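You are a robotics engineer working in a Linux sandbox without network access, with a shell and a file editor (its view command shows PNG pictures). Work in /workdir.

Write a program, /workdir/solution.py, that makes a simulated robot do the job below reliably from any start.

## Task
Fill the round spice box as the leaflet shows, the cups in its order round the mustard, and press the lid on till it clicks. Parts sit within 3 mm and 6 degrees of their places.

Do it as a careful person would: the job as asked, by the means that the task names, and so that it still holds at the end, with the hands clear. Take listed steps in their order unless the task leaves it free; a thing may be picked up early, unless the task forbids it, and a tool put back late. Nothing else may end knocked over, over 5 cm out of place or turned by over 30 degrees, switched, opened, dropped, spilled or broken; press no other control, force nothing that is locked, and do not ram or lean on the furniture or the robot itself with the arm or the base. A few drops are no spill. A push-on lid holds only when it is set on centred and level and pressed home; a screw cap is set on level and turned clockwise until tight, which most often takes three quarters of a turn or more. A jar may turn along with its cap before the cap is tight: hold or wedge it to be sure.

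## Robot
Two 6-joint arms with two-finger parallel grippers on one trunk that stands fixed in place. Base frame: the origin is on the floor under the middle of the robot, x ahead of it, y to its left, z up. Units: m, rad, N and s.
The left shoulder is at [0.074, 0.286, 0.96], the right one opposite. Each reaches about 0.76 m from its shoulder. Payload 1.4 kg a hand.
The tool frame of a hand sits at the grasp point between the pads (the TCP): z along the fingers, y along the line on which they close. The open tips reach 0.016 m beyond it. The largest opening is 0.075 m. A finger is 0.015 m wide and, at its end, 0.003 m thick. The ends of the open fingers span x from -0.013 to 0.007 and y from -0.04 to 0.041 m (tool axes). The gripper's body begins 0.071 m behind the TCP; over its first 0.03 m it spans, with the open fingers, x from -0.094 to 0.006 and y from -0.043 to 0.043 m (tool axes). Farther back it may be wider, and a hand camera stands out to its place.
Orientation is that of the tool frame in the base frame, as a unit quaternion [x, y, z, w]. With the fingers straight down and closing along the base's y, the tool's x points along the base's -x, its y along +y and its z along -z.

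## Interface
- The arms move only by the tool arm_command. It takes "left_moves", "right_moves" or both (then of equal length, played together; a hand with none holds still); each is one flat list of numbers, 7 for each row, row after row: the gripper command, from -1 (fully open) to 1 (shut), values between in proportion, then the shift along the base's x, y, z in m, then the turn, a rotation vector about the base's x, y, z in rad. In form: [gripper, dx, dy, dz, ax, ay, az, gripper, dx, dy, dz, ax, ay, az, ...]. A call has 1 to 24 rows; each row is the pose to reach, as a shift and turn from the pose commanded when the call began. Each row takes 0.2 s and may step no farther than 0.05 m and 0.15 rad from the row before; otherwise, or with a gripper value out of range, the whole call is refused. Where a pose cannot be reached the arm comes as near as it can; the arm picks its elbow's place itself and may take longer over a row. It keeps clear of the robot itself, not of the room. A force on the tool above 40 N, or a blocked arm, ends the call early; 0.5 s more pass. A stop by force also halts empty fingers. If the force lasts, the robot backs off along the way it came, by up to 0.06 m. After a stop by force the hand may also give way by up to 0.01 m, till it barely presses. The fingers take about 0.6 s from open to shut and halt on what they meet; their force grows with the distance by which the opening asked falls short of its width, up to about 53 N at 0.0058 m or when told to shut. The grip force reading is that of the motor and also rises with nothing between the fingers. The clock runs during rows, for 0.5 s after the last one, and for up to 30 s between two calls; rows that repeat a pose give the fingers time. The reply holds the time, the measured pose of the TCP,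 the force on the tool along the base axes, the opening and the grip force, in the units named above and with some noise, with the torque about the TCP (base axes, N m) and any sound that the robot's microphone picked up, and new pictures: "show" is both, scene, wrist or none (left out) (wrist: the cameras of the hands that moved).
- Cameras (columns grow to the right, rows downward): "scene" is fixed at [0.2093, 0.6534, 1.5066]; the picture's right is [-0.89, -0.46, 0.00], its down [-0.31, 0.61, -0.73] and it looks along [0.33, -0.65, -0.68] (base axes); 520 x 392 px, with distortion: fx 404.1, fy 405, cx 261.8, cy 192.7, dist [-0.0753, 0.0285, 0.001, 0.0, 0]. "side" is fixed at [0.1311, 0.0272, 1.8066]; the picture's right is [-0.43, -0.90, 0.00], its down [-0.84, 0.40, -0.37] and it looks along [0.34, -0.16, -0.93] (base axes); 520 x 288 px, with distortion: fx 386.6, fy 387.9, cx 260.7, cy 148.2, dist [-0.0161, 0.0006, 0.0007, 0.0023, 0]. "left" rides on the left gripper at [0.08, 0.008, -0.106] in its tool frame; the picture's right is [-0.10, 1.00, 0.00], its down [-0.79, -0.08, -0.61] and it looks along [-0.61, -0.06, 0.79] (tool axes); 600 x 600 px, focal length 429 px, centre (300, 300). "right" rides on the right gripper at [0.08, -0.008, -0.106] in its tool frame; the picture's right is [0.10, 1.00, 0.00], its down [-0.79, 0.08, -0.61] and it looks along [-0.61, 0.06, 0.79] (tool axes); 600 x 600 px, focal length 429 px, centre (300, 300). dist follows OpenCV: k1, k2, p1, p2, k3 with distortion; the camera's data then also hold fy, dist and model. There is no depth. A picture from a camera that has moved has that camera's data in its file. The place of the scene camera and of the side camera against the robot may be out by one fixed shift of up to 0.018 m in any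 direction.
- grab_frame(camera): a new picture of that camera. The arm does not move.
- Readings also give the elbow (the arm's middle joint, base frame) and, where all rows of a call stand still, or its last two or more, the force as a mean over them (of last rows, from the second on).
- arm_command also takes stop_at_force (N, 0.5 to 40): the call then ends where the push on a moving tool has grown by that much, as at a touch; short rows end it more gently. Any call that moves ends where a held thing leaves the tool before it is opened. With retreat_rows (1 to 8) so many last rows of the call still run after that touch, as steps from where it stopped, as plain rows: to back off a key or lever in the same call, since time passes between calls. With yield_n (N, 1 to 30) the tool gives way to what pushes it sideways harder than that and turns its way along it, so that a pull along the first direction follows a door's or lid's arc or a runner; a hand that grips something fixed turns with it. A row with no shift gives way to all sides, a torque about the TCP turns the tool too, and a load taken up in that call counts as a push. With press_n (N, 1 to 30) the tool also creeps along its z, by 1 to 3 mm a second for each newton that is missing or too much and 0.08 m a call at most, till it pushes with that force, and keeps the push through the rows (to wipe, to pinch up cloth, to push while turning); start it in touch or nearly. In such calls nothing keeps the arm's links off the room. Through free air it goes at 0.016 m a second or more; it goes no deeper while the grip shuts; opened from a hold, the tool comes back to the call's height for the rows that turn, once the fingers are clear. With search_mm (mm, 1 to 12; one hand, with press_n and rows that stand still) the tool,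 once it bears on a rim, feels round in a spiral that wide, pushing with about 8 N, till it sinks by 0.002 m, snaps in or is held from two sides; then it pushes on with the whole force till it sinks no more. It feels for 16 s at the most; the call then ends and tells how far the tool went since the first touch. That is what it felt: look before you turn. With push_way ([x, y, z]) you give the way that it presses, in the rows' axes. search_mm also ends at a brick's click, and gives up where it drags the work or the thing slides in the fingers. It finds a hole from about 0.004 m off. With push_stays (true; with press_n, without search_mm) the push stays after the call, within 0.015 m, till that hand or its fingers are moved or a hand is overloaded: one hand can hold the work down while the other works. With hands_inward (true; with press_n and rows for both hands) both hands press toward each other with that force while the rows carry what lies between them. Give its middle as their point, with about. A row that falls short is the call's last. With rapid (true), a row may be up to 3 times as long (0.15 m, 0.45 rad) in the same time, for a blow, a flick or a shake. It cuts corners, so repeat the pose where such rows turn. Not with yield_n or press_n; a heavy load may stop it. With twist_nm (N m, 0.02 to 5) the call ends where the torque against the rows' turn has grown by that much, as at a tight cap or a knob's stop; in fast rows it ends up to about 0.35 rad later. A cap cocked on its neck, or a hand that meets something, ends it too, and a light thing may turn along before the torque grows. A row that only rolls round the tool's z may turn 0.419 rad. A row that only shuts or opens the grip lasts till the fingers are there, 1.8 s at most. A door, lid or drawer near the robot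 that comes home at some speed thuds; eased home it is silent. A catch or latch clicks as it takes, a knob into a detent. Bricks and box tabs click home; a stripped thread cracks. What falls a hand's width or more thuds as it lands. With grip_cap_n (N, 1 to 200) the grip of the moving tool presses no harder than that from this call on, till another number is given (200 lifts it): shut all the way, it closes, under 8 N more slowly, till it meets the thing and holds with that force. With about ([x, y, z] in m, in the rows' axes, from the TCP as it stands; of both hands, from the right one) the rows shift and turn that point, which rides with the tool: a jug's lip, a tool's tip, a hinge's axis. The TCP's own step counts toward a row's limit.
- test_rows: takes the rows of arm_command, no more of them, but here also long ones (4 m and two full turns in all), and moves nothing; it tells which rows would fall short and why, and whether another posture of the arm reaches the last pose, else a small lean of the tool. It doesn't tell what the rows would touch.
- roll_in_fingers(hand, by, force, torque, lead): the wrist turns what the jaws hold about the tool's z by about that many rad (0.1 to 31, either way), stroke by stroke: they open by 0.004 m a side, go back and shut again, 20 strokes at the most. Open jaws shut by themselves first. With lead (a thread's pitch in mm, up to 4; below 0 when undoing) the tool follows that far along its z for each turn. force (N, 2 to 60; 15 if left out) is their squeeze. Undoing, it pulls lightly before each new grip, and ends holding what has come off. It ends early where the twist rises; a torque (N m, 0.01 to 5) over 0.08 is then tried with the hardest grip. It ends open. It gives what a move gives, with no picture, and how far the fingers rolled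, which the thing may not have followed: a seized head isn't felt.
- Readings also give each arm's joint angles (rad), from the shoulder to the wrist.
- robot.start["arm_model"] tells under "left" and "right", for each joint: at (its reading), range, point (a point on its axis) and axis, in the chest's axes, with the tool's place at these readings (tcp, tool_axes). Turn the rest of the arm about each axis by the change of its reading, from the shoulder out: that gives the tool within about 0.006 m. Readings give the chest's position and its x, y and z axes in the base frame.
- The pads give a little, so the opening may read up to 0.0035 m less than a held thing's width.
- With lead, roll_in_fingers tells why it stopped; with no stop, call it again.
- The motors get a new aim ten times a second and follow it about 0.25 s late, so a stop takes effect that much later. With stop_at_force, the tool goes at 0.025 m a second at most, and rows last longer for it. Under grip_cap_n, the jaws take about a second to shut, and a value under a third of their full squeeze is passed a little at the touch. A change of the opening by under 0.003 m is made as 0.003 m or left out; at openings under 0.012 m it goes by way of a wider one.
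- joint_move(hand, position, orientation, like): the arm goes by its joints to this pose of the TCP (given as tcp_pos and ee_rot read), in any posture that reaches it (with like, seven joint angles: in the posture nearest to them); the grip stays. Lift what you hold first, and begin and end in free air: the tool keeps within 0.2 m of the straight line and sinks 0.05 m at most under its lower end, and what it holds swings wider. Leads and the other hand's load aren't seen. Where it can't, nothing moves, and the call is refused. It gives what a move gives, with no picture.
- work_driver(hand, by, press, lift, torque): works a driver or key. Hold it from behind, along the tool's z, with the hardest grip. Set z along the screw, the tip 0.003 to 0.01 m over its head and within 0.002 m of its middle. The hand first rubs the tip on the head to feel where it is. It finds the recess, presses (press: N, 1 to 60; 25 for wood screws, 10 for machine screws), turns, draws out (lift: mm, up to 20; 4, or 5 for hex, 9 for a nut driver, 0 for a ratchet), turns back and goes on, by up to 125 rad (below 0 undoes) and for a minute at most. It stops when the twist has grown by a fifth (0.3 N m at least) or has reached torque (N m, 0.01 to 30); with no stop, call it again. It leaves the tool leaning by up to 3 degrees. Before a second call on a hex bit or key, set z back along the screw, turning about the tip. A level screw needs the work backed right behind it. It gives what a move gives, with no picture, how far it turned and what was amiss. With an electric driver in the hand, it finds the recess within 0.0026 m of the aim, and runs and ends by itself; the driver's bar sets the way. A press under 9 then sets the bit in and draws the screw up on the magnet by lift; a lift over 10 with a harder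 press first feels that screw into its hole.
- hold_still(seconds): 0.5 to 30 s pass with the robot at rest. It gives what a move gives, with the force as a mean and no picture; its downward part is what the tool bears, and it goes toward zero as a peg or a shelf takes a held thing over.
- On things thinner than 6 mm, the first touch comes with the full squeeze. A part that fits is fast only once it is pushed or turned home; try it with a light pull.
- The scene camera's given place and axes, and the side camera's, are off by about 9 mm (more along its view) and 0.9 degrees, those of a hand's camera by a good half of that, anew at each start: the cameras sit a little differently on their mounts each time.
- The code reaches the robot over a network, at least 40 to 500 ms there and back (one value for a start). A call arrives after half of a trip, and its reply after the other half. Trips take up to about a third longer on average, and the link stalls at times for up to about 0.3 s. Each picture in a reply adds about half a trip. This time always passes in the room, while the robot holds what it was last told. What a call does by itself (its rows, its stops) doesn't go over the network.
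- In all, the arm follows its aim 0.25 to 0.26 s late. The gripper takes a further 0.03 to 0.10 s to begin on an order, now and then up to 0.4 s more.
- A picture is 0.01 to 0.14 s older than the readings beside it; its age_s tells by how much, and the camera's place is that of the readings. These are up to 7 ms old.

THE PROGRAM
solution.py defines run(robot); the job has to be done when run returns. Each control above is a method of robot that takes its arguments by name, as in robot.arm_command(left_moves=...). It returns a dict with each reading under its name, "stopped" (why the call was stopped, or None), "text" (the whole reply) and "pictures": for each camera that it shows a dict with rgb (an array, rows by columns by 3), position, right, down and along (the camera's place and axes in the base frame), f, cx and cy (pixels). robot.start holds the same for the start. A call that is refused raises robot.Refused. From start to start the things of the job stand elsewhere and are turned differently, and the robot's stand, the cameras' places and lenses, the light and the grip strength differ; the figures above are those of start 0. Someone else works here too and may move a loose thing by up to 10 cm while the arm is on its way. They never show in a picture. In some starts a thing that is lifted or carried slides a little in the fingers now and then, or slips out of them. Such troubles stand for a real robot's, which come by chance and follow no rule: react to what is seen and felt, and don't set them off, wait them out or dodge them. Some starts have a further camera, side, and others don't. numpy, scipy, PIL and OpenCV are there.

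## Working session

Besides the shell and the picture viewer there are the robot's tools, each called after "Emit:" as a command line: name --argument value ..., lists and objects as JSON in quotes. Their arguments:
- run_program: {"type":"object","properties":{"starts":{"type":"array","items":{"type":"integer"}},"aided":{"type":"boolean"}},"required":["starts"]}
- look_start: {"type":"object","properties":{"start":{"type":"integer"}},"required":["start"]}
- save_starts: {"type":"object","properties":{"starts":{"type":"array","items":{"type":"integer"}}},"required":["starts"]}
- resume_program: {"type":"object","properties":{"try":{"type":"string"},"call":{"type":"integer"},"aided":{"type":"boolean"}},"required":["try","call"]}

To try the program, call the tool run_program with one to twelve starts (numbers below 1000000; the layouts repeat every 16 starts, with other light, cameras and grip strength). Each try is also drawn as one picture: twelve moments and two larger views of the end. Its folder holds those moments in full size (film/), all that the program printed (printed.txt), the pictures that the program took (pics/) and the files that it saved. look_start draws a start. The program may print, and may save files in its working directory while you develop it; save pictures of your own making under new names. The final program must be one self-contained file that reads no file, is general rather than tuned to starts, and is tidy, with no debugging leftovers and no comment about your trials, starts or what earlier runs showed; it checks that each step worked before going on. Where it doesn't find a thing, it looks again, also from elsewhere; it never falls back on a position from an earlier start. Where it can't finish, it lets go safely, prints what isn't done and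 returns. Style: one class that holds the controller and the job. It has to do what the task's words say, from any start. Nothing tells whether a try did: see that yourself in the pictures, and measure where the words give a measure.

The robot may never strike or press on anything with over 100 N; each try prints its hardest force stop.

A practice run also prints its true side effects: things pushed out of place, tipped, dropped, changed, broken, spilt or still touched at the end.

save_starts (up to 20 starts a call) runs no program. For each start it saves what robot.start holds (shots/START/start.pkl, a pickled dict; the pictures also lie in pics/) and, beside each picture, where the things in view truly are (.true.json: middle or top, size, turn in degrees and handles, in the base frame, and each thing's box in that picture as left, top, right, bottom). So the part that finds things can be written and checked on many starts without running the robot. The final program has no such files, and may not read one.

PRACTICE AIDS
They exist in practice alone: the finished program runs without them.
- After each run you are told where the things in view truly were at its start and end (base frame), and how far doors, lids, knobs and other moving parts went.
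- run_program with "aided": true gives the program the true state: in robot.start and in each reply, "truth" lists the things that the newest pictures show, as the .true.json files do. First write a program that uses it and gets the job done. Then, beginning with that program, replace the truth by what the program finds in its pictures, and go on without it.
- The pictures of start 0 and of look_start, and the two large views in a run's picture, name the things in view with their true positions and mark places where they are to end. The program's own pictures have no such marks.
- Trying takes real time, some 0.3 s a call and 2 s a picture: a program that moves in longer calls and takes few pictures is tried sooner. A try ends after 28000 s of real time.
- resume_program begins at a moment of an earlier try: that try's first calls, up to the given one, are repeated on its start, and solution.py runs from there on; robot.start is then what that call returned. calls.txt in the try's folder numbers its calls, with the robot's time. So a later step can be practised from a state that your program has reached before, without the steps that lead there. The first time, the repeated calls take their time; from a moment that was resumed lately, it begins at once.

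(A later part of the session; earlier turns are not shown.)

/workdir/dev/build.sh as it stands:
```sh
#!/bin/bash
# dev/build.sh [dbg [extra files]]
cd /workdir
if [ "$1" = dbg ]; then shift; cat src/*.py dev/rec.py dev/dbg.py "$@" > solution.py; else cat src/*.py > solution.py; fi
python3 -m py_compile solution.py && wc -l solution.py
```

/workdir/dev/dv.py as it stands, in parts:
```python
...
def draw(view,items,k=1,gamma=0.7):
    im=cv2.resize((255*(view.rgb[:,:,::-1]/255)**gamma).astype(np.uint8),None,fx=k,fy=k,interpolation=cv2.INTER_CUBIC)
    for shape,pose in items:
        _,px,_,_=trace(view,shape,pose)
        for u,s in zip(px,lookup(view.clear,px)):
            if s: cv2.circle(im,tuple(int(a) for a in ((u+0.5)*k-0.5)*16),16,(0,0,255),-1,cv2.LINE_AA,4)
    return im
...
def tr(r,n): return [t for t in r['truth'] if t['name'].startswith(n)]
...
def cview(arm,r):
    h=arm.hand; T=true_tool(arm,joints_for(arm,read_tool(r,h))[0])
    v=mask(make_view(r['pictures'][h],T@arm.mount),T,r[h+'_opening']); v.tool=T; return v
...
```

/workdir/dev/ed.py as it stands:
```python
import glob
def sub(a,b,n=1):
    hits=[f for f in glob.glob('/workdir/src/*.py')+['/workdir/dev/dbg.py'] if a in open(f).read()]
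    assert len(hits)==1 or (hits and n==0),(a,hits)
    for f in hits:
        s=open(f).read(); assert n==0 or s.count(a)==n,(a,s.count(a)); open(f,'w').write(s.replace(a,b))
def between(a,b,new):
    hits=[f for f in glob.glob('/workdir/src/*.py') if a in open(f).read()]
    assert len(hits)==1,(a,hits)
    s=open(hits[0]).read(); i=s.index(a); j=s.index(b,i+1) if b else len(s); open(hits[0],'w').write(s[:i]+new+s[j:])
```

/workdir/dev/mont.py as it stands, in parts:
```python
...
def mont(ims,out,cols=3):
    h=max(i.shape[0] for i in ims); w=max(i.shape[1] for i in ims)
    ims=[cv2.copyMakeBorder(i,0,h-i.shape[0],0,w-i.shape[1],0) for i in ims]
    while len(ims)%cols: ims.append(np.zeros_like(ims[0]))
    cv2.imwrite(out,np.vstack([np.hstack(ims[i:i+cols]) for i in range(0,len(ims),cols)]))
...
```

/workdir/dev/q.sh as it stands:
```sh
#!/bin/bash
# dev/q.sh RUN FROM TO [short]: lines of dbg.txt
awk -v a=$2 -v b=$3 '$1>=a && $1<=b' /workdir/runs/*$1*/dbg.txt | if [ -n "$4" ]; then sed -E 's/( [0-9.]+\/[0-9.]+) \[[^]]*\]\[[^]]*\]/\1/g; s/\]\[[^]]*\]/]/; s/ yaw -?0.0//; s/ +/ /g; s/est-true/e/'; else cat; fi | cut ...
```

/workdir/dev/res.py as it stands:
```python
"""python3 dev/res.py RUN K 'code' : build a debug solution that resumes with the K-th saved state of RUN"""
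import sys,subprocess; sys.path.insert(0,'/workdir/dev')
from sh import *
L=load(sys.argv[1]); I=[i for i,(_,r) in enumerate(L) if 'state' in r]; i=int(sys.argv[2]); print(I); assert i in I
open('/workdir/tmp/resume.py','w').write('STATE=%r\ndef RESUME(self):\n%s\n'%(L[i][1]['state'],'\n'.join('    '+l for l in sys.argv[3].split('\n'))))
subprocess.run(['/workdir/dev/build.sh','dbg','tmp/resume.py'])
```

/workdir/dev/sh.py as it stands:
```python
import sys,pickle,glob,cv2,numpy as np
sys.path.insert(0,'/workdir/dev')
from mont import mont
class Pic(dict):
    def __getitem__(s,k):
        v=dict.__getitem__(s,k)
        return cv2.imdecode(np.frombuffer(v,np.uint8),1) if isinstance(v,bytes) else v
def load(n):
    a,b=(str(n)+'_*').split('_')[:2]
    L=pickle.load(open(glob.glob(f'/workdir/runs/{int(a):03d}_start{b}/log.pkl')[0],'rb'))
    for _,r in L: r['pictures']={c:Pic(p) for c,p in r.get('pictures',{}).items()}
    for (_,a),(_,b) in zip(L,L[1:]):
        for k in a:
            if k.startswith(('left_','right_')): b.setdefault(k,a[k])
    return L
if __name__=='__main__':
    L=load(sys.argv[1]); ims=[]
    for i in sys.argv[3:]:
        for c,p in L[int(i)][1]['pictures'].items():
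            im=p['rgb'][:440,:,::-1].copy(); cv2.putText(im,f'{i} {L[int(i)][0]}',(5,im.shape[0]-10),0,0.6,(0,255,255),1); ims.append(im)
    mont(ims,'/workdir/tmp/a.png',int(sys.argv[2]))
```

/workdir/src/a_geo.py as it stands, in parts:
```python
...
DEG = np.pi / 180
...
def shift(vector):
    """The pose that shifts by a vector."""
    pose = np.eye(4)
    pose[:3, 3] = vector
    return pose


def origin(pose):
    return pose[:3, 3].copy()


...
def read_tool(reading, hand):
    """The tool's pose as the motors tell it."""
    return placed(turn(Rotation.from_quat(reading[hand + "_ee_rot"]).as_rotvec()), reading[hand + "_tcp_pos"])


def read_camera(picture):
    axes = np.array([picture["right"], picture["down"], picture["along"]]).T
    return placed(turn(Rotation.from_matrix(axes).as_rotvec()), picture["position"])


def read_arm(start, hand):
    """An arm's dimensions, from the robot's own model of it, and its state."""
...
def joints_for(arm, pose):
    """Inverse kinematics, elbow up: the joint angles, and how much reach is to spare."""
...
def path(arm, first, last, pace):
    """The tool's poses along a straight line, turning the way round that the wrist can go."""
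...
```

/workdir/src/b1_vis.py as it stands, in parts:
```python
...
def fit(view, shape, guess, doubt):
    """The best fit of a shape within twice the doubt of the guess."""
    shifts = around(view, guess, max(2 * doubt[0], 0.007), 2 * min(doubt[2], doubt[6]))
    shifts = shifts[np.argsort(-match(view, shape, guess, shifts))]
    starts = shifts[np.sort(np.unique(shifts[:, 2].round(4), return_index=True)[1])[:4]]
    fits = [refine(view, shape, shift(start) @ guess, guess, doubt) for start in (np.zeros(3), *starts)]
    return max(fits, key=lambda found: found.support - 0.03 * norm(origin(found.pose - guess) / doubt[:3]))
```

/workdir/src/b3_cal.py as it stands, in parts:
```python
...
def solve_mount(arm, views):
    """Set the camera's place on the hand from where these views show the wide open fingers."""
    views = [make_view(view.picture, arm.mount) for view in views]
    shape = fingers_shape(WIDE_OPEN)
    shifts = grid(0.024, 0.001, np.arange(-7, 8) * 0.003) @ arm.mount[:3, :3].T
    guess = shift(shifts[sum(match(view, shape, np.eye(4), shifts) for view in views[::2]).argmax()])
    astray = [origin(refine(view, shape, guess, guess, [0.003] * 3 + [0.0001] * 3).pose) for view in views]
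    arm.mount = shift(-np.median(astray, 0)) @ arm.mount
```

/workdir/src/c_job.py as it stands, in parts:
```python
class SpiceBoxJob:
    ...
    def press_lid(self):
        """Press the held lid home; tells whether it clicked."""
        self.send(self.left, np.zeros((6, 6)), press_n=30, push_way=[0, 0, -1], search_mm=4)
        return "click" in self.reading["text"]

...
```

View /workdir/start0/pics/000_scene.png

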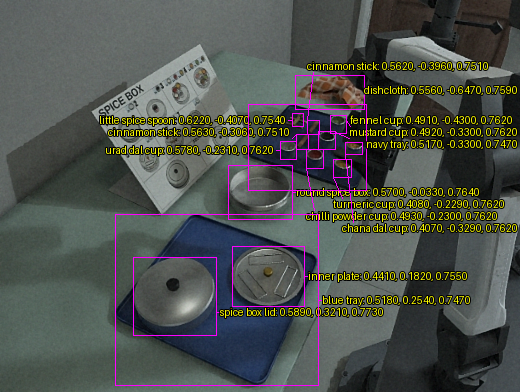

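```bash
cd /workdir && dev/q.sh 023_ 108 260 | cut -c1-220; ls runs/023_start2 runs/023_start2/film
```

```text
108 fingers 0.0175 0.0175 0.0
111 notice plate 1 True 0.81 0.81 0.57 0.51 0.40 0.34 0.30
111 notice spoon 1 True 0.97 0.97 0.63 0.60 0.58 0.57 0.55
111 notice second stick 2 True 0.97 0.95 0.86 0.84 0.84 0.83 0.77
111   packed spoon True [-0.4 -0.2 -0.0][-0.0 -0.0 -2.3] est-true [-0.5 0.8 -0.6] yaw -0.4 tilt 0
111   packed first stick True [0.3 0.6 0.0][-0.0 -0.0 0.2] est-true [1.5 -0.7 -0.2] yaw -0.8 tilt 0
111   packed second stick True [-1.1 -0.6 -0.0][0.0 0.0 -0.2] est-true [0.6 0.9 0.7] yaw -1.2 tilt 0
111 PACK ('lid',)
114 notice lid 1 True 0.81 0.81 0.81 0.39 0.39 0.30 0.21
114 PICK lid try 1 [611.3 380.2 753.5] t 1372.5
114   plan op 0.05 tilt 16 lean 1 leeway 13.1
117 LOST  lid 0.23/0.66 [-4.6 -1.7 -6.1][0.0 -0.0 0.0]
117 STEER FAILED
120 notice lid 0 False 0.24 0.22 0.22 0.22 0.22 0.22 0.20
123 notice lid 1 True 0.82 0.82 0.79 0.79 0.79 0.40 0.37
123 PICK lid try 2 [615.6 382.0 753.5] t 1392.0
123   plan op 0.05 tilt 18 lean 1 leeway 20.1
126 LOST  lid 0.19/0.65 [-7.8 -2.2 -0.3][0.0 -0.1 0.0]
126 STEER FAILED
129 notice lid 0 False 0.23 0.22 0.20 0.20 0.19 0.18 0.17
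132 notice lid 1 True 0.83 0.82 0.82 0.82 0.82 0.79 0.30
132 PICK lid try 3 [610.9 381.1 750.9] t 1413.9
132   plan op 0.05 tilt 17 lean 1 leeway 21.8
135 LOST  lid 0.25/0.65 [-6.7 -2.6 -1.4][0.1 -0.0 0.2]
135 STEER FAILED
137 notice lid 0 False 0.23 0.22 0.21 0.21 0.21 0.19 0.19
140 notice lid 1 True 0.84 0.84 0.84 0.84 0.50 0.30 0.25
140 PICK lid try 4 [608.7 380.7 749.5] t 1434.7
140   plan op 0.05 tilt 17 lean 1 leeway 22.7
143 LOST  lid 0.24/0.66 [-3.9 -1.3 -3.9][0.1 -0.0 0.1]
143 STEER FAILED
145 notice lid 0 False 0.21 0.21 0.21 0.21 0.19 0.19 0.19
148 notice lid 0 False 0.47 0.46 0.44 0.43 0.40 0.40 0.39
150 notice lid 1 True 0.75 0.75 0.75 0.74 0.74 0.74 0.74
152 notice lid 1 True 0.82 0.82 0.81 0.81 0.80 0.80 0.78
152 PICK lid try 5 [601.4 381.6 742.3] t 1468.7
152   plan op 0.05 tilt 15 lean 2 leeway 21.6
155   at [0.4 1.0 37.4][0.4 0.6 0.4]  lid 0.89/0.68 [-0.7 -1.6 0.3][-0.5 -0.4 -0.5]  Fz 0
157   at [1.6 1.7 20.0][0.4 0.4 0.6]  lid 0.87/0.70 [-1.1 -0.5 -0.7][-0.2 -0.2 -0.3]  Fz 0
159   at [0.9 0.9 17.1][0.1 0.0 0.2]  lid 0.86/0.70 [-0.1 -0.3 0.2][-0.1 -0.2 -0.2]  Fz 0
161   at [3.6 0.8 6.0][-0.1 -0.4 -0.2]  lid 0.82/0.70 [-0.3 -1.2 -0.4][-0.1 0.0 -0.0]  Fz 0
163   at [0.8 0.4 0.2][-0.2 0.2 -0.2]  lid 0.77/0.73 [-0.2 0.1 0.5][0.1 -0.0 0.0]  Fz -1
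165 fingers 0 0.0245 42.6
171   at [-3.0 -0.4 37.7][2.6 1.2 0.3]  lid 0.67/0.54 [-3.4 1.5 2.2][2.3 0.9 -0.0] box 0.85/0.29 [0.1 0.0 0.0][-0.0 0.0 -0.2] est-true [-1.3 0.5 3.3] yaw 0.0 tilt 3 Fz -2
173   at [-2.5 1.4 30.0][1.1 0.5 0.1]  lid 0.57/0.60 [-0.6 -0.2 -0.2][0.2 -0.0 -0.0] box 0.85/0.25 [0.0 -0.0 0.0][0.0 0.0 -0.0] est-true [-1.1 -0.3 3.5] yaw 0.0 tilt 1 Fz -1
175   at [-0.7 1.6 34.3][0.5 0.4 -0.7]  lid 0.64/0.60 [1.0 1.5 0.1][0.3 -0.1 -0.0] box 0.86/0.28 [0.1 0.0 0.0][-0.0 0.0 0.6] est-true [-0.1 0.3 2.8] yaw 0.0 tilt 1 Fz -1
177   at [0.2 -0.2 37.7][-0.1 -0.1 0.1]  lid 0.56/0.60 [-0.5 -1.1 0.4][-0.1 -0.0 -0.0] box 0.87/0.29 [-0.0 -0.0 0.0][-0.0 0.0 -0.3] est-true [-0.8 -0.0 3.2] yaw 0.0 tilt 1 Fz -0
179   at [1.2 2.0 20.2][0.2 -0.1 0.3]  lid 0.66/0.64 [1.6 3.2 -0.9][0.2 0.0 -0.0] box 0.86/0.19 [-0.1 -0.1 -0.0][0.0 -0.0 -0.3] est-true [0.2 2.5 1.7] yaw 0.0 tilt 1 Fz -1
181   at [1.9 1.4 18.9][-0.0 -0.3 0.1]  lid 0.72/0.64 [0.6 1.4 -0.6][0.1 -0.1 -0.0] box 0.89/0.17 [0.1 0.0 -0.0][0.0 -0.0 -0.2] est-true [1.1 2.6 1.4] yaw 0.0 tilt 1 Fz -1
183   at [1.6 0.7 19.5][-0.1 0.0 0.3]  lid 0.71/0.64 [0.5 0.5 -0.0][0.1 -0.0 -0.0] box 0.87/0.17 [0.1 -0.0 -0.0][0.0 -0.0 -0.2] est-true [0.5 2.8 1.0] yaw 0.0 tilt 1 Fz -1
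185   at [0.6 0.7 17.6][0.2 -0.1 0.5]  lid 0.69/0.64 [-0.8 -1.1 -0.3][0.1 -0.1 -0.0] box 0.88/0.17 [-0.1 0.0 -0.0][0.0 -0.0 -0.2] est-true [0.7 3.1 1.1] yaw 0.0 tilt 1 Fz 1
187   at [0.8 1.1 14.4][0.4 -0.2 0.2]  lid 0.70/0.64 [0.7 1.3 0.3][0.1 0.2 0.0] box 0.92/0.17 [0.0 -0.0 -0.0][0.0 -0.0 -0.2] est-true [0.9 2.7 1.0] yaw 0.0 tilt 1 Fz -1
189   at [1.0 1.4 12.6][0.4 -0.2 0.3]  lid 0.69/0.64 [-0.4 -0.1 -0.2][0.1 -0.0 -0.0] box 0.93/0.16 [0.1 0.0 -0.0][0.0 -0.0 -0.2] est-true [1.1 3.0 1.1] yaw 0.0 tilt 1 Fz -0
191   at [0.7 2.0 9.5][0.4 -0.1 0.1]  lid 0.68/0.65 [-0.2 0.5 -0.2][0.1 -0.1 -0.0] box 0.92/0.15 [-0.9 -0.0 -0.0][0.0 -0.0 -0.3] est-true [0.7 3.7 0.0] yaw 0.0 tilt 1 Fz -2
193   at [0.8 1.6 11.5][0.4 0.0 0.3]  lid 0.70/0.65 [0.3 0.5 -0.4][-0.0 0.1 0.0] box 0.92/0.16 [-0.0 -0.1 -0.0][0.0 -0.0 -0.3] est-true [0.7 2.3 1.0] yaw 0.0 tilt 1 Fz -1
195   at [0.7 1.8 8.7][0.3 -0.1 0.5]  lid 0.65/0.65 [-0.2 0.5 -0.2][0.1 0.0 0.0] box 0.94/0.15 [0.0 -0.0 -0.0][0.0 -0.0 -0.3] est-true [1.7 2.4 0.2] yaw 0.0 tilt 1 Fz -1
195 END real 423 s, sim 1532 s {'urad dal': 4, 'turmeric': 2, 'chana dal': 2, 'fennel': 3, 'cumin': 2, 'first stick': 2, 'lid': 5}
runs/023_start2:
calls.txt
dbg.txt
film
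film.png
log.pkl
pics
printed.txt
solution.py

runs/023_start2/film:
00_1055s.png
01_1112s.png
02_1112s.png
03_1176s.png
04_1238s.png
05_1307s.png
06_1307s.png
07_1377s.png
08_1453s.png
09_1530s.png
10_1530s.png
11_1532s.png
```

```bash
cd /workdir && cat > tmp/t1.py <<'E'
exec(open('/workdir/dev/dv.py').read())
L=load('23'); S=pickle.loads(L[111][1]['state']); arm=S['left']
print('offsets',arm.offsets/DEG,'gains',arm.gains*100,'middle',arm.middle,'stand',origin(arm.stand)*1000,'table',S['table'])
a=S['right'];print('offsets',a.offsets/DEG,'gains',a.gains*100,'middle',a.middle)
ims=[]
for i in (114,117,123,132,140,148,150,152,155,163):
    r=L[i][1]; v=cview(arm,r); v.steel=arm.steel
    t=np.array(tr(r,'spice box lid')[0]['centre'])-0.029*Z
    f=fit(v,lid_shape,shift(t+[.008,-.004,.003]),(.012,.012,.005,.1,.1,.01,1))
    q=joints_for(arm,read_tool(r,'left'))[0]
    print(i,'%.2f'%f.support,(origin(f.pose)-t)*1000,f.pose[:2,2]/DEG,'q',q,'cam',origin(inv(v.pose)@f.pose)*1000, r['pictures']['left'].get('age_s'))
    if i in (114,148,152,155): ims.append(draw(v,[(lid_shape,f.pose)])[:440])
mont(ims,'/workdir/tmp/a.png',2)
E
python3 tmp/t1.py
```

```text
offsets [-0.    0.45  0.09  5.73  0.46 -0.61] gains [-1.44  0.16 -0.27 -0.73  0.    0.34] middle [ 0.71  0.78  1.11  1.13  1.57 -0.  ] stand [25.52 -1.54 -1.42] table 0.7398503561618349
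offsets [-0.   -0.37  0.59 -1.25 -0.03 -2.01] gains [-0.43  0.8   0.66  0.44  0.03  0.13] middle [ 0.06  0.47  1.61  0.96  1.57 -0.  ]
114 0.81 [16.33 -2.79  9.53] [-0.6  -0.74] q [-0.17  1.    0.76  1.13  1.56 -0.01] cam [  1.29 -48.51 243.26] 0.02
117 0.89 [ 9.26 -5.14 -0.6 ] [-0.38 -0.83] q [-0.16  1.08  0.66  1.02  1.58  0.03] cam [ -1.65 -86.91 194.88] 0.025
123 0.82 [20.68 -1.    9.47] [-2.77 -1.13] q [-0.17  0.98  0.76  1.11  1.56 -0.01] cam [  2.29 -62.94 245.06] 0.019
132 0.82 [15.95 -1.85  6.83] [-2.11 -0.96] q [-0.18  0.98  0.79  1.07  1.56 -0.01] cam [ -1.64 -64.68 238.39] 0.045
140 0.84 [13.69 -2.28  5.44] [-1.77 -0.96] q [-0.18  0.97  0.78  1.08  1.56 -0.01] cam [ -1.14 -69.94 240.86] 0.022
148 0.31 [31.78  0.19  1.27] [ 0.87 -0.42] q [-0.18  1.02  0.69  1.14  1.56 -0.01] cam [ -0.64 -62.67 254.35] 0.016
150 0.75 [ 7.41 -2.95  0.09] [ 0.35 -1.3 ] q [-0.12  0.93  0.71  1.28  1.67  0.74] cam [  2.05 -78.09 290.87] 0.036
152 0.80 [ 6.41 -1.34 -1.67] [ 0.13 -1.56] q [-0.15  1.    0.75  1.16  1.67  0.71] cam [  1.48 -62.8  245.52] 0.014
155 0.88 [ 5.89 -3.01 -1.43] [-0.49 -0.91] q [-0.16  1.03  0.82  0.93  1.59  0.03] cam [ -2.86 -74.42 193.48] 0.016
163 0.79 [ 4.12 -4.85 -1.91] [-0.73 -0.77] q [-0.16  1.02  0.97  0.76  1.57  0.01] cam [  0.44 -45.25 170.49] 0.044
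```

View /workdir/tmp/a.png

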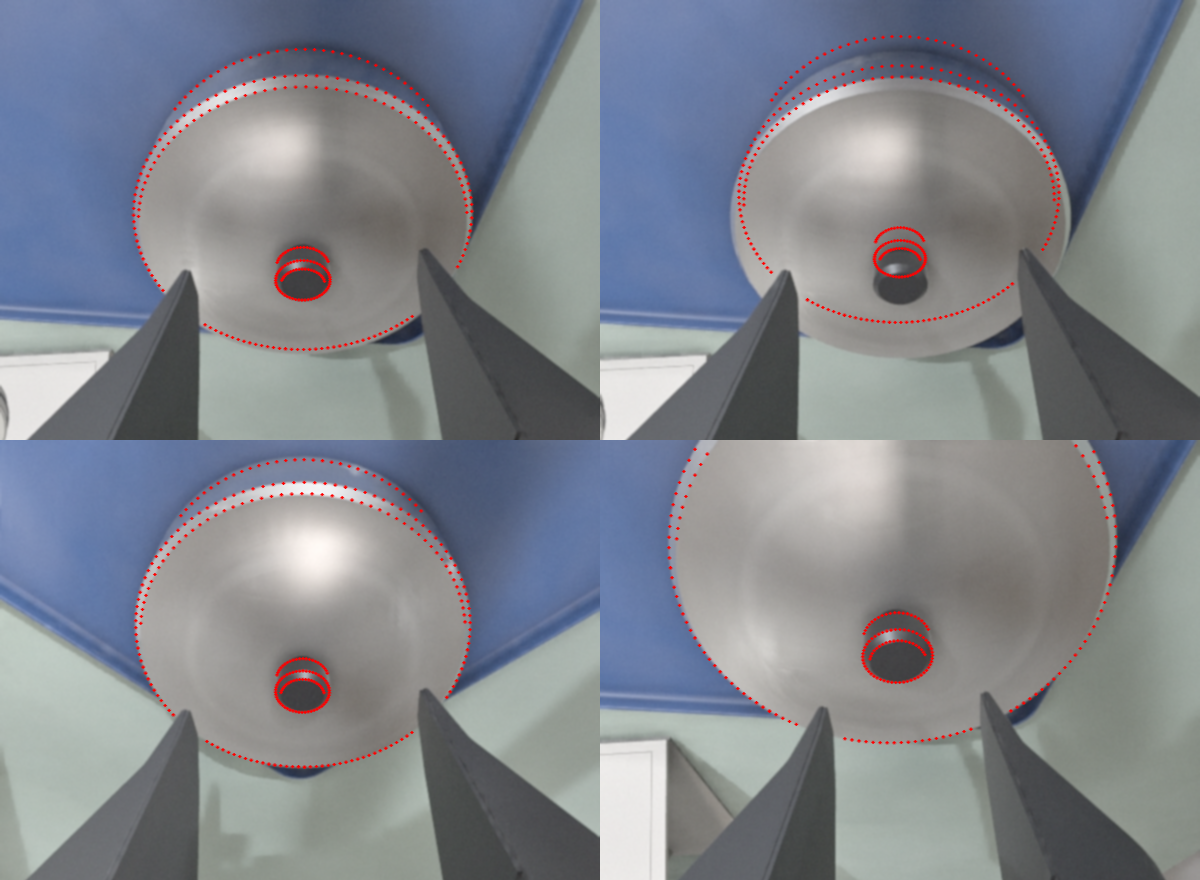

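```bash
cd /workdir && cat > tmp/t1.py <<'E'
exec(open('/workdir/dev/dv.py').read())
L=load('23'); S=pickle.loads(L[111][1]['state']); arm=S['left']
for i in (114,117,123,126,132,135,140,143,148,150,152,155,157,163):
    r=L[i][1]; v=cview(arm,r); v.steel=arm.steel
    t=np.array(tr(r,'spice box lid')[0]['centre'])-0.029*Z
    f=max([fit(v,lid_shape,shift(t+d),(.008,.008,.004,.1,.1,.01,1)) for d in ([.012,-.004,.006],[0,-.004,-.004])],key=lambda f:f.support)
    q=joints_for(arm,read_tool(r,'left'))[0]
    m=inv(read_tool(r,'left'))@read_camera(r['pictures']['left'])
    print(i,'%.2f'%f.support,t*1000,(origin(f.pose)-t)*1000,f.pose[:2,2]/DEG,'q',(q*1000).round(),origin(m)*1000, L[i-1][1]['call'][0], len(L[i-1][1]['call'][1].get('left_moves',[]))//7, L[i-1][1]['left_joint angles'])
E
python3 tmp/t1.py
```

```text
114 0.81 [595. 383. 744.] [16.33 -2.78  9.53] [-0.6  -0.74] q [-175. 1002.  756. 1130. 1562.   -8.] [  80.85    6.97 -104.71] arm_command 8 [-0.175, 1.002, 0.0, 0.757, 1.129, 1.562, -0.009]
117 0.90 [595. 383. 744.] [ 9.26 -5.13 -0.59] [-0.38 -0.82] q [-159. 1084.  659. 1020. 1582.   35.] [  79.73    6.78 -106.78] arm_command 4 [-0.159, 1.08, 0.0, 0.665, 1.016, 1.581, 0.033]
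123 0.83 [595. 383. 744.] [20.68 -1.    9.48] [-2.77 -1.14] q [-174.  981.  756. 1107. 1560.   -6.] [  80.42    6.3  -107.64] arm_command 8 [-0.173, 0.979, 0.0, 0.759, 1.107, 1.56, -0.005]
126 0.88 [595. 383. 744.] [ 6.75 -5.16 -1.44] [-0.37 -0.82] q [-164. 1032.  758.  935. 1577.   31.] [  79.64    6.5  -106.65] arm_command 5 [-0.164, 1.03, 0.0, 0.764, 0.93, 1.578, 0.031]
132 0.82 [595. 383. 744.] [15.93 -1.84  6.85] [-2.09 -0.97] q [-180.  976.  788. 1074. 1558.   -8.] [  80.91    6.46 -106.51] arm_command 8 [-0.18, 0.976, 0.0, 0.791, 1.073, 1.559, -0.009]
135 0.88 [595. 383. 744.] [ 6.23 -4.79 -1.89] [-0.34 -0.93] q [-162. 1021.  786.  931. 1585.   32.] [  79.63    6.16 -106.99] arm_command 4 [-0.162, 1.019, 0.0, 0.789, 0.929, 1.583, 0.03]
140 0.85 [595. 383. 744.] [13.67 -2.28  5.46] [-1.76 -0.97] q [-176.  970.  783. 1085. 1562.  -11.] [  78.23    6.65 -106.73] arm_command 8 [-0.176, 0.969, 0.0, 0.787, 1.082, 1.562, -0.01]
143 0.89 [595. 383. 744.] [ 6.03 -5.39 -2.18] [-0.41 -0.87] q [-162. 1009.  814.  913. 1581.   32.] [  79.68    6.22 -106.91] arm_command 4 [-0.162, 1.009, 0.0, 0.815, 0.913, 1.581, 0.033]
148 0.29 [595. 383. 744.] [26.62 -0.05 10.38] [-1.79 -0.31] q [-179. 1021.  689. 1136. 1561.  -11.] [  83.87    6.35 -105.95] arm_command 8 [-0.178, 1.016, 0.0, 0.696, 1.131, 1.56, -0.01]
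150 0.75 [595. 383. 744.] [ 7.39 -2.96  0.13] [ 0.37 -1.3 ] q [-116.  930.  713. 1283. 1668.  740.] [  80.36    6.82 -107.2 ] arm_command 8 [-0.115, 0.932, 0.0, 0.71, 1.286, 1.669, 0.74]
152 0.81 [595. 383. 744.] [ 6.43 -1.33 -1.67] [ 0.12 -1.56] q [-148. 1003.  751. 1160. 1666.  711.] [  80.67    6.55 -107.1 ] arm_command 3 [-0.147, 1.002, 0.0, 0.754, 1.159, 1.667, 0.712]
155 0.88 [595. 383. 744.] [ 5.89 -3.01 -1.44] [-0.48 -0.92] q [-161. 1026.  817.  926. 1594.   27.] [  79.66    6.51 -107.14] arm_command 4 [-0.161, 1.025, 0.0, 0.819, 0.927, 1.593, 0.028]
157 0.88 [595. 383. 744.] [ 4.72 -3.51 -2.18] [-0.62 -0.8 ] q [-163. 1023.  895.  843. 1589.   23.] [  79.22    6.53 -107.36] arm_command 5 [-0.162, 1.025, 0.0, 0.894, 0.845, 1.588, 0.023]
163 0.79 [595. 383. 744.] [ 4.12 -4.85 -1.91] [-0.73 -0.77] q [-163. 1024.  973.  759. 1572.   10.] [  79.49    6.75 -106.74] arm_command 5 [-0.164, 1.023, 0.0, 0.977, 0.756, 1.571, 0.01]
```

```bash
cd /workdir && python3 - <<'E'
import sys; sys.path.insert(0,'dev')
from ed import *
sub("[0.003] * 3 + [0.0001] * 3)","[0.003] * 3 + [0.0001] * 3 + [1])")
sub("np.zeros((6, 6)), press_n","[self.left.command] * 6, press_n")
E
python3 dev/res.py 23 111 'a=self.left
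for b in (self.left,self.right): b.command=read_tool(self.reading,b.hand)
self.park(a)
for p in ((.611,.380,.7535),(.6087,.3807,.7495)):
    self.look_at(a,np.array(p),*NEAR)
    for i in range(3): self.view(a)
    self.reading=self.robot.hold_still(seconds=2); self.view(a)
    T=self.tool(a)
    for d in ((0,0,.02),(0,0,-.01),(-.02,0,0),(-.1,0,0)):
        self.move(a,shift(d)@T,T,pace=.01); self.view(a)
    self.park(a)'
```

```text
1218 solution.py
[0, 42, 81, 111, 120, 129, 137, 145]
```

Emit:
run_program --starts '[2]' --aided true

```text
start 2: the program ran to its end; ended at 50 s after 35 calls; force stops 0; side effects: none; picture: runs/024_start2/film.png
truly, at the start (base frame, m): round spice box middle [0.55, 0.004, 0.764], turned -74.0 degrees; mustard cup middle [0.495, -0.28, 0.762], turned -90.0 degrees; turmeric cup middle [0.41, -0.18, 0.762], turned -90.0 degrees; chilli powder cup middle [0.495, -0.18, 0.762], turned -90.0 degrees; urad dal cup middle [0.58, -0.18, 0.762], turned -90.0 degrees; cumin cup middle [0.41, -0.38, 0.762], turned -90.0 degrees; fennel cup middle [0.495, -0.38, 0.762], turned -90.0 degrees; chana dal cup middle [0.41, -0.28, 0.762], turned -90.0 degrees; inner plate middle [0.436, 0.258, 0.755], turned -93.0 degrees; cinnamon stick middle [0.565, -0.255, 0.751], turned -90.0 degrees; cinnamon stick middle [0.565, -0.345, 0.751], turned -90.0 degrees; little spice spoon middle [0.625, -0.355, 0.754], turned -90.0 degrees; spice box lid middle [0.595, 0.383, 0.773], turned -93.0 degrees; blue tray middle [0.519, 0.322, 0.747], turned -93.0 degrees; dishcloth middle [0.556, -0.597, 0.759], its own corners [[0.514, -0.574, 0.741], [0.511, -0.653, 0.747], [0.653, -0.644, 0.742], [0.7, -0.522, 0.741]], 27%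 lying open; navy tray middle [0.52, -0.28, 0.747], turned -90.0 degrees
truly, at the end (base frame, m): round spice box middle [0.55, 0.004, 0.764], turned -74.0 degrees; mustard cup middle [0.495, -0.28, 0.762], turned -90.0 degrees; turmeric cup middle [0.41, -0.18, 0.762], turned -90.0 degrees; chilli powder cup middle [0.495, -0.18, 0.762], turned -90.0 degrees; urad dal cup middle [0.58, -0.18, 0.762], turned -90.0 degrees; cumin cup middle [0.41, -0.38, 0.762], turned -90.0 degrees; fennel cup middle [0.495, -0.38, 0.762], turned -90.0 degrees; chana dal cup middle [0.41, -0.28, 0.762], turned -90.0 degrees; inner plate middle [0.436, 0.258, 0.755], turned -93.0 degrees; cinnamon stick middle [0.565, -0.255, 0.751], turned -90.0 degrees; cinnamon stick middle [0.565, -0.345, 0.751], turned -90.0 degrees; little spice spoon middle [0.625, -0.355, 0.754], turned -90.0 degrees; spice box lid middle [0.595, 0.383, 0.773], turned -93.0 degrees; blue tray middle [0.519, 0.322, 0.747], turned -93.0 degrees; navy tray middle [0.52, -0.28, 0.747], turned -90.0 degrees; dishcloth middle [0.556, -0.597, 0.759], its own corners [[0.514, -0.574, 0.741], [0.511, -0.653, 0.747], [0.653, -0.644, 0.742], [0.7, -0.522, 0.741]], 27% lying open
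```

```bash
cd /workdir && cat > tmp/t1.py <<'E'
exec(open('/workdir/dev/dv.py').read())
S=pickle.loads(load('23')[111][1]['state']); arm=S['left']; L=load('24')
for i,(_,r) in enumerate(L):
    if r['call'][0]!='grab_frame': continue
    v=cview(arm,r); v.steel=arm.steel
    t=np.array([.595,.383,.744])
    f=max([fit(v,lid_shape,shift(t+d),(.008,.008,.004,.1,.1,.01,1)) for d in ([.012,-.004,.006],[0,-.004,-.004],[.024,0,.016])],key=lambda f:f.support)
    q=joints_for(arm,read_tool(r,'left'))[0]
    m=inv(read_tool(r,'left'))@read_camera(r['pictures']['left'])
    print(i,'%.2f'%f.support,(origin(f.pose)-t)*1000,f.pose[:2,2]/DEG,'q',(q*1000).round()[1:4],origin(m)*1000, r['left_contact_force'],r['left_wrist_torque'])
E
python3 tmp/t1.py
```

```text
3 0.79 [19.93 -1.42  9.98] [-1.14 -0.85] q [ 982.  760. 1102.] [  81.21    6.32 -106.93] [-7.7, -1.5, -2.0] [0.03, -0.11, -0.01]
4 0.87 [ 6.92 -3.18 -2.77] [-0.34 -0.74] q [ 982.  760. 1102.] [  79.73    6.33 -107.95] [-7.7, -1.5, -2.0] [0.03, -0.11, -0.01]
5 0.88 [ 6.46 -3.26 -3.17] [-0.29 -0.7 ] q [ 982.  760. 1102.] [  79.61    6.32 -108.01] [-7.7, -1.5, -2.0] [0.03, -0.11, -0.01]
6 0.87 [ 6.39 -3.27 -3.18] [-0.28 -0.72] q [ 982.  760. 1102.] [  79.59    6.41 -108.01] [-7.7, -1.5, -2.0] [0.03, -0.11, -0.01]
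8 0.87 [ 6.12 -3.47 -2.41] [-0.23 -0.7 ] q [ 983.  755. 1107.] [  79.65    6.49 -107.09] [-7.2, -1.7, -1.4] [0.01, -0.09, -0.01]
10 0.86 [ 7.31 -3.65 -1.13] [-0.35 -0.73] q [ 991.  752. 1108.] [  79.6     6.55 -107.13] [4.5, 0.8, 1.1] [-0.03, 0.02, 0.03]
12 0.87 [ 6.64 -3.6  -1.92] [-0.35 -0.68] q [ 978.  763. 1101.] [  79.44    6.26 -107.03] [-2.6, -0.1, -0.8] [-0.01, -0.02, 0.0]
14 0.90 [ 3.8  -4.52 -4.48] [ 0.22 -0.57] q [ 979.  761. 1101.] [  78.1     5.29 -107.91] [-9.6, -2.5, -2.3] [0.06, -0.03, 0.0]
16 0.85 [ 8.23 -5.98 -0.7 ] [-0.46 -0.78] q [ 990.  746. 1117.] [  80.27    6.83 -106.28] [-9.9, -1.3, -2.0] [-0.03, -0.07, -0.04]
19 0.79 [32.1   0.23 20.44] [-3.23 -1.2 ] q [1003.  706. 1129.] [  81.25    6.65 -106.93] [-7.0, -1.9, -1.5] [0.03, -0.06, -0.02]
20 0.80 [24.64 -0.77 11.32] [-1.85 -1.03] q [1003.  706. 1129.] [  84.75    7.46 -105.52] [-7.0, -1.9, -1.5] [0.03, -0.06, -0.02]
21 0.86 [11.93 -2.51 -1.39] [-0.98 -0.86] q [1003.  706. 1129.] [  80.89    6.83 -107.97] [-7.0, -1.9, -1.5] [0.03, -0.06, -0.02]
22 0.86 [11.91 -2.53 -1.39] [-0.97 -0.87] q [1003.  706. 1129.] [  80.8     6.82 -107.94] [-7.0, -1.9, -1.5] [0.03, -0.06, -0.02]
24 0.85 [ 7.31 -3.12 -2.54] [-0.15 -0.68] q [1011.  694. 1148.] [  79.54    6.39 -107.1 ] [-7.6, -1.9, -2.0] [-0.02, -0.07, 0.0]
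26 0.84 [ 9.51 -3.62 -0.27] [-0.37 -0.62] q [1031.  659. 1172.] [  79.49    6.09 -106.79] [6.2, 0.8, 0.6] [-0.02, 0.05, 0.04]
28 0.85 [ 8.01 -3.55 -1.37] [-0.31 -0.61] q [1011.  700. 1147.] [  79.85    6.4  -107.05] [-1.1, -0.1, -0.9] [0.05, -0.03, -0.02]
30 0.88 [ 5.7  -5.84 -3.28] [ 0.07 -0.69] q [1008.  711. 1137.] [  78.14    6.35 -107.71] [-7.6, -1.4, -2.4] [-0.02, -0.06, 0.03]
32 0.80 [18.74 -4.02  8.84] [-2.28 -1.11] q [1005.  705. 1143.] [  82.52    6.48 -104.96] [-9.3, -0.7, -2.7] [0.0, -0.09, -0.01]
```

```bash
cd /workdir
cat > tmp/t1.py <<'E'
exec(open('/workdir/dev/dv.py').read())
for run in ('18','23','24'):
    L=load(run); out={'left':[],'right':[]}
    for i,(_,r) in enumerate(L):
        if r['call'][0]!='grab_frame': continue
        for h,p in r['pictures'].items():
            m=inv(read_tool(r,h))@read_camera(p); out[h].append(np.r_[i,origin(m)*1000,joints_for(read_arm(load.__dict__.setdefault('s',load('24')[0][1]) if 's' not in load.__dict__ else load.s,h),read_tool(r,h))[0][2]])
    for h,a in out.items():
        if not a: continue
        a=np.array(a); d=norm(a[:,1:4]-np.median(a[:,1:4],0),axis=1)
        print(run,h,len(a),np.median(a[:,1:4],0),np.percentile(d,[25,50,75,90,97,100]))
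        for lo,hi in ((0,.7),(.7,.8),(.8,1),(1,1.3),(1.3,3)):
            k=(a[:,4]>lo)&(a[:,4]<=hi)
            if k.any(): print('   q2',lo,hi,k.sum(),np.percentile(d[k],[50,90,100]))
r=L[3][1]; print({k:v for k,v in r['pictures']['left'].items() if k!='rgb'}); print([k for k in r], r['text'][:300])
print([ (i,x[1].get('time')) for i,x in enumerate(L)])
E
python3 tmp/t1.py; head -30 runs/024_start2/calls.txt | cut -c1-100
```

```text
18 left 50 [  78.45    6.87 -106.8 ] [0.27 0.51 0.92 1.36 1.5  1.98]
   q2 0.7 0.8 5 [0.75 1.15 1.18]
   q2 0.8 1 4 [0.95 1.33 1.48]
   q2 1 1.3 2 [0.93 1.19 1.25]
   q2 1.3 3 39 [0.39 1.36 1.98]
18 right 295 [  79.53   -7.23 -105.22] [0.5  0.73 1.13 1.87 2.55 4.46]
   q2 0 0.7 23 [0.9  1.17 2.15]
   q2 0.7 0.8 46 [0.71 2.06 3.71]
   q2 0.8 1 52 [1.14 2.5  4.46]
   q2 1 1.3 72 [0.81 1.69 2.48]
   q2 1.3 3 102 [0.54 1.28 2.63]
23 left 16 [  79.68    6.52 -106.85] [0.31 0.67 1.15 1.97 3.47 4.29]
   q2 0 0.7 2 [2.28 3.89 4.29]
   q2 0.7 0.8 8 [1.07 1.77 2.48]
   q2 0.8 1 6 [0.31 0.67 0.69]
23 right 60 [  79.37   -7.14 -105.25] [0.4  0.48 0.66 0.91 1.31 1.37]
   q2 0 0.7 2 [0.61 0.62 0.63]
   q2 0.7 0.8 19 [0.53 1.09 1.37]
   q2 0.8 1 21 [0.58 1.21 1.35]
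   q2 1.3 3 18 [0.44 0.63 0.86]
24 left 18 [  79.69    6.41 -107.09] [0.35 1.   1.58 2.54 4.45 5.4 ]
   q2 0 0.7 3 [0.17 0.42 0.49]
   q2 0.7 0.8 15 [1.45 2.97 5.4 ]
{'position': array([0.46, 0.38, 0.96]), 'right': array([-0.07,  1.  ,  0.02]), 'down': array([0.59, 0.03, 0.81]), 'along': array([ 0.81,  0.06, -0.59]), 'f': 428.8, 'cx': 300.0, 'cy': 300.0, 'age_s': 0.027}
['stopped', 'text', 'taken', 'truth', 'pictures', 'call', 'extra', 'left_tcp_pos', 'left_ee_rot', 'left_contact_force', 'left_wrist_torque', 'left_opening', 'left_gripper_force', 'left_joint angles', 'left_elbow', 'right_tcp_pos', 'right_ee_rot', 'right_contact_force', 'right_wrist_torque', 'right_opening', 'right_gripper_force', 'right_joint angles', 'right_elbow'] taken
[(0, 0.0), (1, 2.2), (2, 4.5), (3, None), (4, None), (5, None), (6, None), (7, 9.1), (8, None), (9, 11.8), (10, None), (11, 13.6), (12, None), (13, 16.1), (14, None), (15, 21.8), (16, None), (17, 24.6), (18, 27.0), (19, None), (20, None), (21, None), (22, None), (23, 31.6), (24, None), (25, 34.2), (26, None), (27, 36.0), (28, None), (29, 38.2), (30, None), (31, 43.9), (32, None), (33, 46.7), (34, 47.9), (35, 50.3)]
1 2.2 s arm_command
2 4.5 s arm_command
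3 4.8 s grab_frame
4 5.3 s grab_frame
5 5.7 s grab_frame
6 6.2 s grab_frame
7 9.1 s hold_still
8 9.4 s grab_frame
9 11.8 s arm_command
10 12.0 s grab_frame
11 13.6 s arm_command
12 13.8 s grab_frame
13 16.1 s arm_command
14 16.4 s grab_frame
15 21.8 s arm_command
16 22.0 s grab_frame
17 24.6 s arm_command
18 27.0 s arm_command
19 27.3 s grab_frame
20 27.7 s grab_frame
21 28.2 s grab_frame
22 28.6 s grab_frame
23 31.6 s hold_still
24 31.8 s grab_frame
25 34.2 s arm_command
26 34.5 s grab_frame
27 36.0 s arm_command
28 36.3 s grab_frame
29 38.2 s arm_command
30 38.5 s grab_frame
```

```bash
cd /workdir && cat dev/e8.py; cat > tmp/t1.py <<'E'
exec(open('/workdir/dev/dv.py').read())
L=load('24'); arm=read_arm(L[0][1],'left'); print(origin(arm.mount)*1000); print(repr(L[3][1]['pictures']['left']['position'].tolist()),L[3][1]['pictures']['left']['along'].tolist(), L[2][1]['left_tcp_pos'],L[2][1]['left_ee_rot'])
for i,(_,r) in enumerate(L):
    if r['call'][0]=='grab_frame': T=read_camera(r['pictures']['left'])@inv(arm.mount)
    else: T=read_tool(r,'left')
    print(i,r['call'][0][:4],origin(T)*1000,(joints_for(arm,T)[0]*1000).round())
E
python3 tmp/t1.py
```

```text
def run(robot):
    R=Recorder(robot); j=Dbg(R); arm=j.right; np.set_printoptions(precision=1,suppress=True,linewidth=200)
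    j.park(j.left)
    T=placed(hand_down(0.7,0.2),np.array([0.41,0.0,0.85]))
    j.move(T and arm,T) if 0 else j.move(arm,T)
    for k,d in enumerate(((0,0,0),(0,0.01,0),(0.002,0,0.001))):
        j.move(arm,shift(d)@T,0.01); P=[j.reading]
        for i in range(12):
            if k==1: j.send(arm,np.zeros((1,6)))
            else: j.reading=R.hold_still(seconds=0.5)
            P.append(j.reading)
        print('t',np.array([p['time'] for p in P]),file=OUT)
        print((np.array([p['right_tcp_pos'] for p in P])-origin(T)-d).T*1000,file=OUT)
        print((np.array([p['right_joint angles'] for p in P])[:,JOINTS]-readings_for(arm,shift(d)@T)).T.round(3)*1000,file=OUT)
    OUT.flush()
[  79.8     6.41 -106.79]
[0.463, 0.3783, 0.9596] [0.8078, 0.0642, -0.5861] [0.5717, 0.3887, 0.8812] [-0.08, 0.986, 0.007, 0.148]
0 star [319.7 104.6 966.2] [ 568.  316. 1510. 1287. 1563.  566.]
1 arm_ [358.9 302.5 942.9] [ -14.  178. 1765. 1090. 1565.   11.]
2 arm_ [571.7 388.7 881.2] [-175.  982.  760. 1102. 1557.  -11.]
3 grab [569.5  388.33 879.79] [-175.  984.  761. 1110. 1557.  -10.]
4 grab [571.21 388.67 882.04] [-175.  984.  753. 1110. 1557.  -10.]
5 grab [571.37 388.69 882.22] [-175.  984.  753. 1110. 1557.  -10.]
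6 grab [571.38 388.79 882.24] [-175.  984.  753. 1110. 1557.  -10.]
7 hold [571.7 388.7 882.2] [-175.  983.  755. 1107. 1557.  -11.]
8 grab [571.65 388.93 882.43] [-176.  985.  751. 1110. 1557.  -10.]
9 arm_ [571.6 388.5 879. ] [-175.  991.  752. 1108. 1558.  -11.]
10 grab [571.6 388.7 879.3] [-175.  993.  747. 1112. 1558.  -11.]
11 arm_ [571.5 388.9 882.5] [-176.  978.  763. 1101. 1557.  -12.]
12 grab [571.62 388.91 882.63] [-175.  983.  754. 1108. 1557.  -11.]
13 arm_ [572.  389.6 882.8] [-177.  979.  761. 1101. 1556.  -11.]
14 grab [573.99 388.57 885.12] [-174.  981.  749. 1104. 1557.  -11.]
15 arm_ [570.9 388.2 880.9] [-174.  990.  746. 1117. 1558.  -12.]
16 grab [570.13 388.52 879.74] [-175.  994.  743. 1121. 1558.  -13.]
17 arm_ [363.3 303.6 946. ] [ -18.  179. 1752. 1087. 1560.    2.]
18 arm_ [575.5 388.9 885.3] [-174. 1003.  706. 1129. 1560.   -4.]
19 grab [572.82 388.62 883.3 ] [-174. 1011.  696. 1146. 1560.   -5.]
20 grab [568.31 388.65 878.88] [-176. 1010.  715. 1148. 1559.   -7.]
21 grab [572.85 388.81 884.44] [-175. 1012.  690. 1151. 1559.   -6.]
22 grab [572.96 388.82 884.45] [-175. 1013.  689. 1152. 1559.   -6.]
23 hold [573.  388.9 884.2] [-175. 1011.  694. 1148. 1559.   -5.]
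24 grab [573.11 388.95 884.52] [-175. 1013.  688. 1152. 1560.   -6.]
25 arm_ [573.  388.8 882.8] [-175. 1031.  659. 1172. 1560.   -5.]
26 grab [573.2  388.69 882.72] [-174. 1036.  650. 1178. 1561.   -4.]
27 arm_ [571.8 388.8 882.2] [-176. 1011.  700. 1147. 1557.   -4.]
28 grab [571.58 388.83 882.32] [-175. 1012.  698. 1149. 1559.   -4.]
29 arm_ [572.1 388.3 881.2] [-173. 1008.  711. 1137. 1561.   -4.]
30 grab [573.82 388.58 883.11] [-173. 1013.  694. 1144. 1561.   -4.]
31 arm_ [572.4 388.4 884.2] [-174. 1005.  705. 1143. 1559.   -3.]
32 grab [568.94 387.65 879.78] [-174. 1008.  714. 1148. 1558.   -4.]
33 arm_ [358.6 302.4 943.6] [ -15.  181. 1760. 1097. 1558.    1.]
34 arm_ [361.  302.5 944.7] [ -13.  182. 1754. 1094. 1564.    5.]
35 arm_ [360.8 302.5 944.6] [ -13.  183. 1753. 1096. 1564.    5.]
```

```bash
cd /workdir; cat > tmp/t1.py <<'E'
exec(open('/workdir/dev/dv.py').read())
arm=read_arm(load('24')[0][1],'right'); print(origin(arm.mount)*1000)
L=load('23')
for i,(_,r) in enumerate(L):
    if r['call'][0]=='grab_frame' and 'right' in r['pictures'] and (i<45 or i>165 and i<180):
        T=read_camera(r['pictures']['right'])@inv(arm.mount); p=L[i-1][1]['call']
        print(i,(origin(T)-origin(read_tool(r,'right')))*1000, len(p[1].get('right_moves',[]))//7, np.array(p[1].get('right_moves',[0]*7))[-6:-3]*1000)
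L=load('18')
D=[]
for i,(_,r) in enumerate(L):
    if r['call'][0]=='grab_frame' and 'right' in r['pictures']:
        T=read_camera(r['pictures']['right'])@inv(arm.mount); D.append((origin(T)-origin(read_tool(r,'right')))*1000)
D=np.array(D); print(D.mean(0),D.std(0))
E
python3 tmp/t1.py; head -20 runs/016*/dbg.txt
```

```text
[  80.02   -6.73 -105.35]
2 [-0.04 -0.18 -0.01] 10 [  82.45 -290.95   42.87]
4 [-0.37 -1.07 -0.58] 5 [ 60.82 -40.87 -89.05]
7 [-1.49  0.38 -0.19] 10 [  4.98   2.82 -46.36]
9 [-1.64  0.13  0.07] 5 [ -0.5   -1.5  -21.81]
11 [-1.47  0.46  0.15] 4 [  0.2   -0.07 -18.56]
13 [-1.55  0.3   0.06] 5 [0.46 0.4  0.91]
15 [-1.47  0.25  0.21] 5 [ 0.37 -0.28  1.37]
22 [0.93 0.67 0.3 ] 4 [ 3.31  1.31 -9.22]
24 [0.77 0.78 0.11] 4 [-0.8   0.18  2.64]
26 [ 0.85  0.77 -0.19] 4 [ -0.89  -1.65 -17.18]
28 [0.67 0.62 0.21] 5 [  0.81  -1.99 -14.49]
30 [ 0.65  0.75 -0.14] 5 [ 0.58 -0.34  4.83]
32 [-0.1   1.1  -0.65] 5 [-0.99  2.43 -0.06]
34 [0.73 0.86 0.1 ] 5 [-0.38  0.36 -0.05]
36 [ 0.76  0.54 -0.24] 5 [-0.49  0.22  0.05]
42 [ 0.62 -0.05 -0.28] 7 [-62.97  -4.92  71.69]
44 [ 0.27 -0.   -0.23] 3 [ 37.64 -11.26  -1.91]
167 [ 0.32  0.32 -0.29] 17 [ -6.03 178.37 -24.21]
171 [ 0.43  0.35 -0.32] 0 [0 0 0]
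173 [ 0.31  0.35 -0.33] 0 [0 0 0]
175 [ 0.29  0.26 -0.33] 0 [0 0 0]
177 [ 0.37  0.36 -0.35] 0 [0 0 0]
179 [ 0.35  0.37 -0.25] 0 [0 0 0]
[ 0.21  0.39 -0.21] [0.75 0.9  0.51]
t [ 9.6 10.9 12.1 13.4 14.7 15.9 17.2 18.5 19.8 21.  22.3 23.6 24.8]
[[ 1.1  1.1  1.1  1.1  1.1  1.1  1.   1.   1.   1.   1.   1.   1. ]
 [ 0.7  0.7  0.7  0.8  0.8  0.9  0.9  0.9  0.9  1.   1.   1.   1.1]
 [-0.2 -0.2 -0.2 -0.2 -0.2 -0.2 -0.2 -0.2 -0.2 -0.2 -0.2 -0.2 -0.2]]
[[ 0.  0.  0.  0.  0.  0.  0.  0.  0.  0.  0.  0.  0.]
 [-0. -0. -0. -0. -0. -0.  2.  2.  2.  2.  2.  2.  2.]
 [ 0.  0.  0. -1. -1. -1. -1. -1. -1. -1. -1. -1. -1.]
 [-5. -5. -5. -5. -5. -5. -5. -5. -3. -3. -3. -3. -3.]
 [ 1.  1.  1.  1.  1.  1.  1.  1.  1.  1.  1.  1.  1.]
 [-1. -1. -1. -1. -1. -1. -1. -1. -1. -1. -1. -1. -1.]]
t [26.  27.  28.  29.  29.9 30.9 31.9 32.9 33.9 34.8 35.8 36.8 37.8]
[[-0.3 -0.3 -0.3 -0.3 -0.3 -0.3 -0.3 -0.3 -0.3 -0.3 -0.3 -0.3 -0.3]
 [-0.4 -0.4 -0.4 -0.4 -0.4 -0.4 -0.3 -0.3 -0.3 -0.3 -0.3 -0.3 -0.2]
 [-0.5 -0.5 -0.5 -0.5 -0.5 -0.5 -0.5 -0.5 -0.5 -0.5 -0.5 -0.5 -0.5]]
[[-0. -0. -0. -0. -0. -0. -0. -0. -0. -0. -0. -0. -0.]
 [ 2.  2.  2.  2.  2.  2.  2.  2.  2.  2.  2.  2.  2.]
 [-0. -0. -0. -0. -0. -0. -0. -0. -0. -0. -0. -0. -0.]
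 [ 1.  1.  1.  1.  1.  1.  1.  1.  1.  1.  1.  1.  1.]
 [-3. -3. -3. -3. -3. -3. -3. -3. -2. -2. -2. -2. -2.]
 [-5. -5. -5. -5. -5. -5. -5. -5. -5. -5. -5. -5. -5.]]
```

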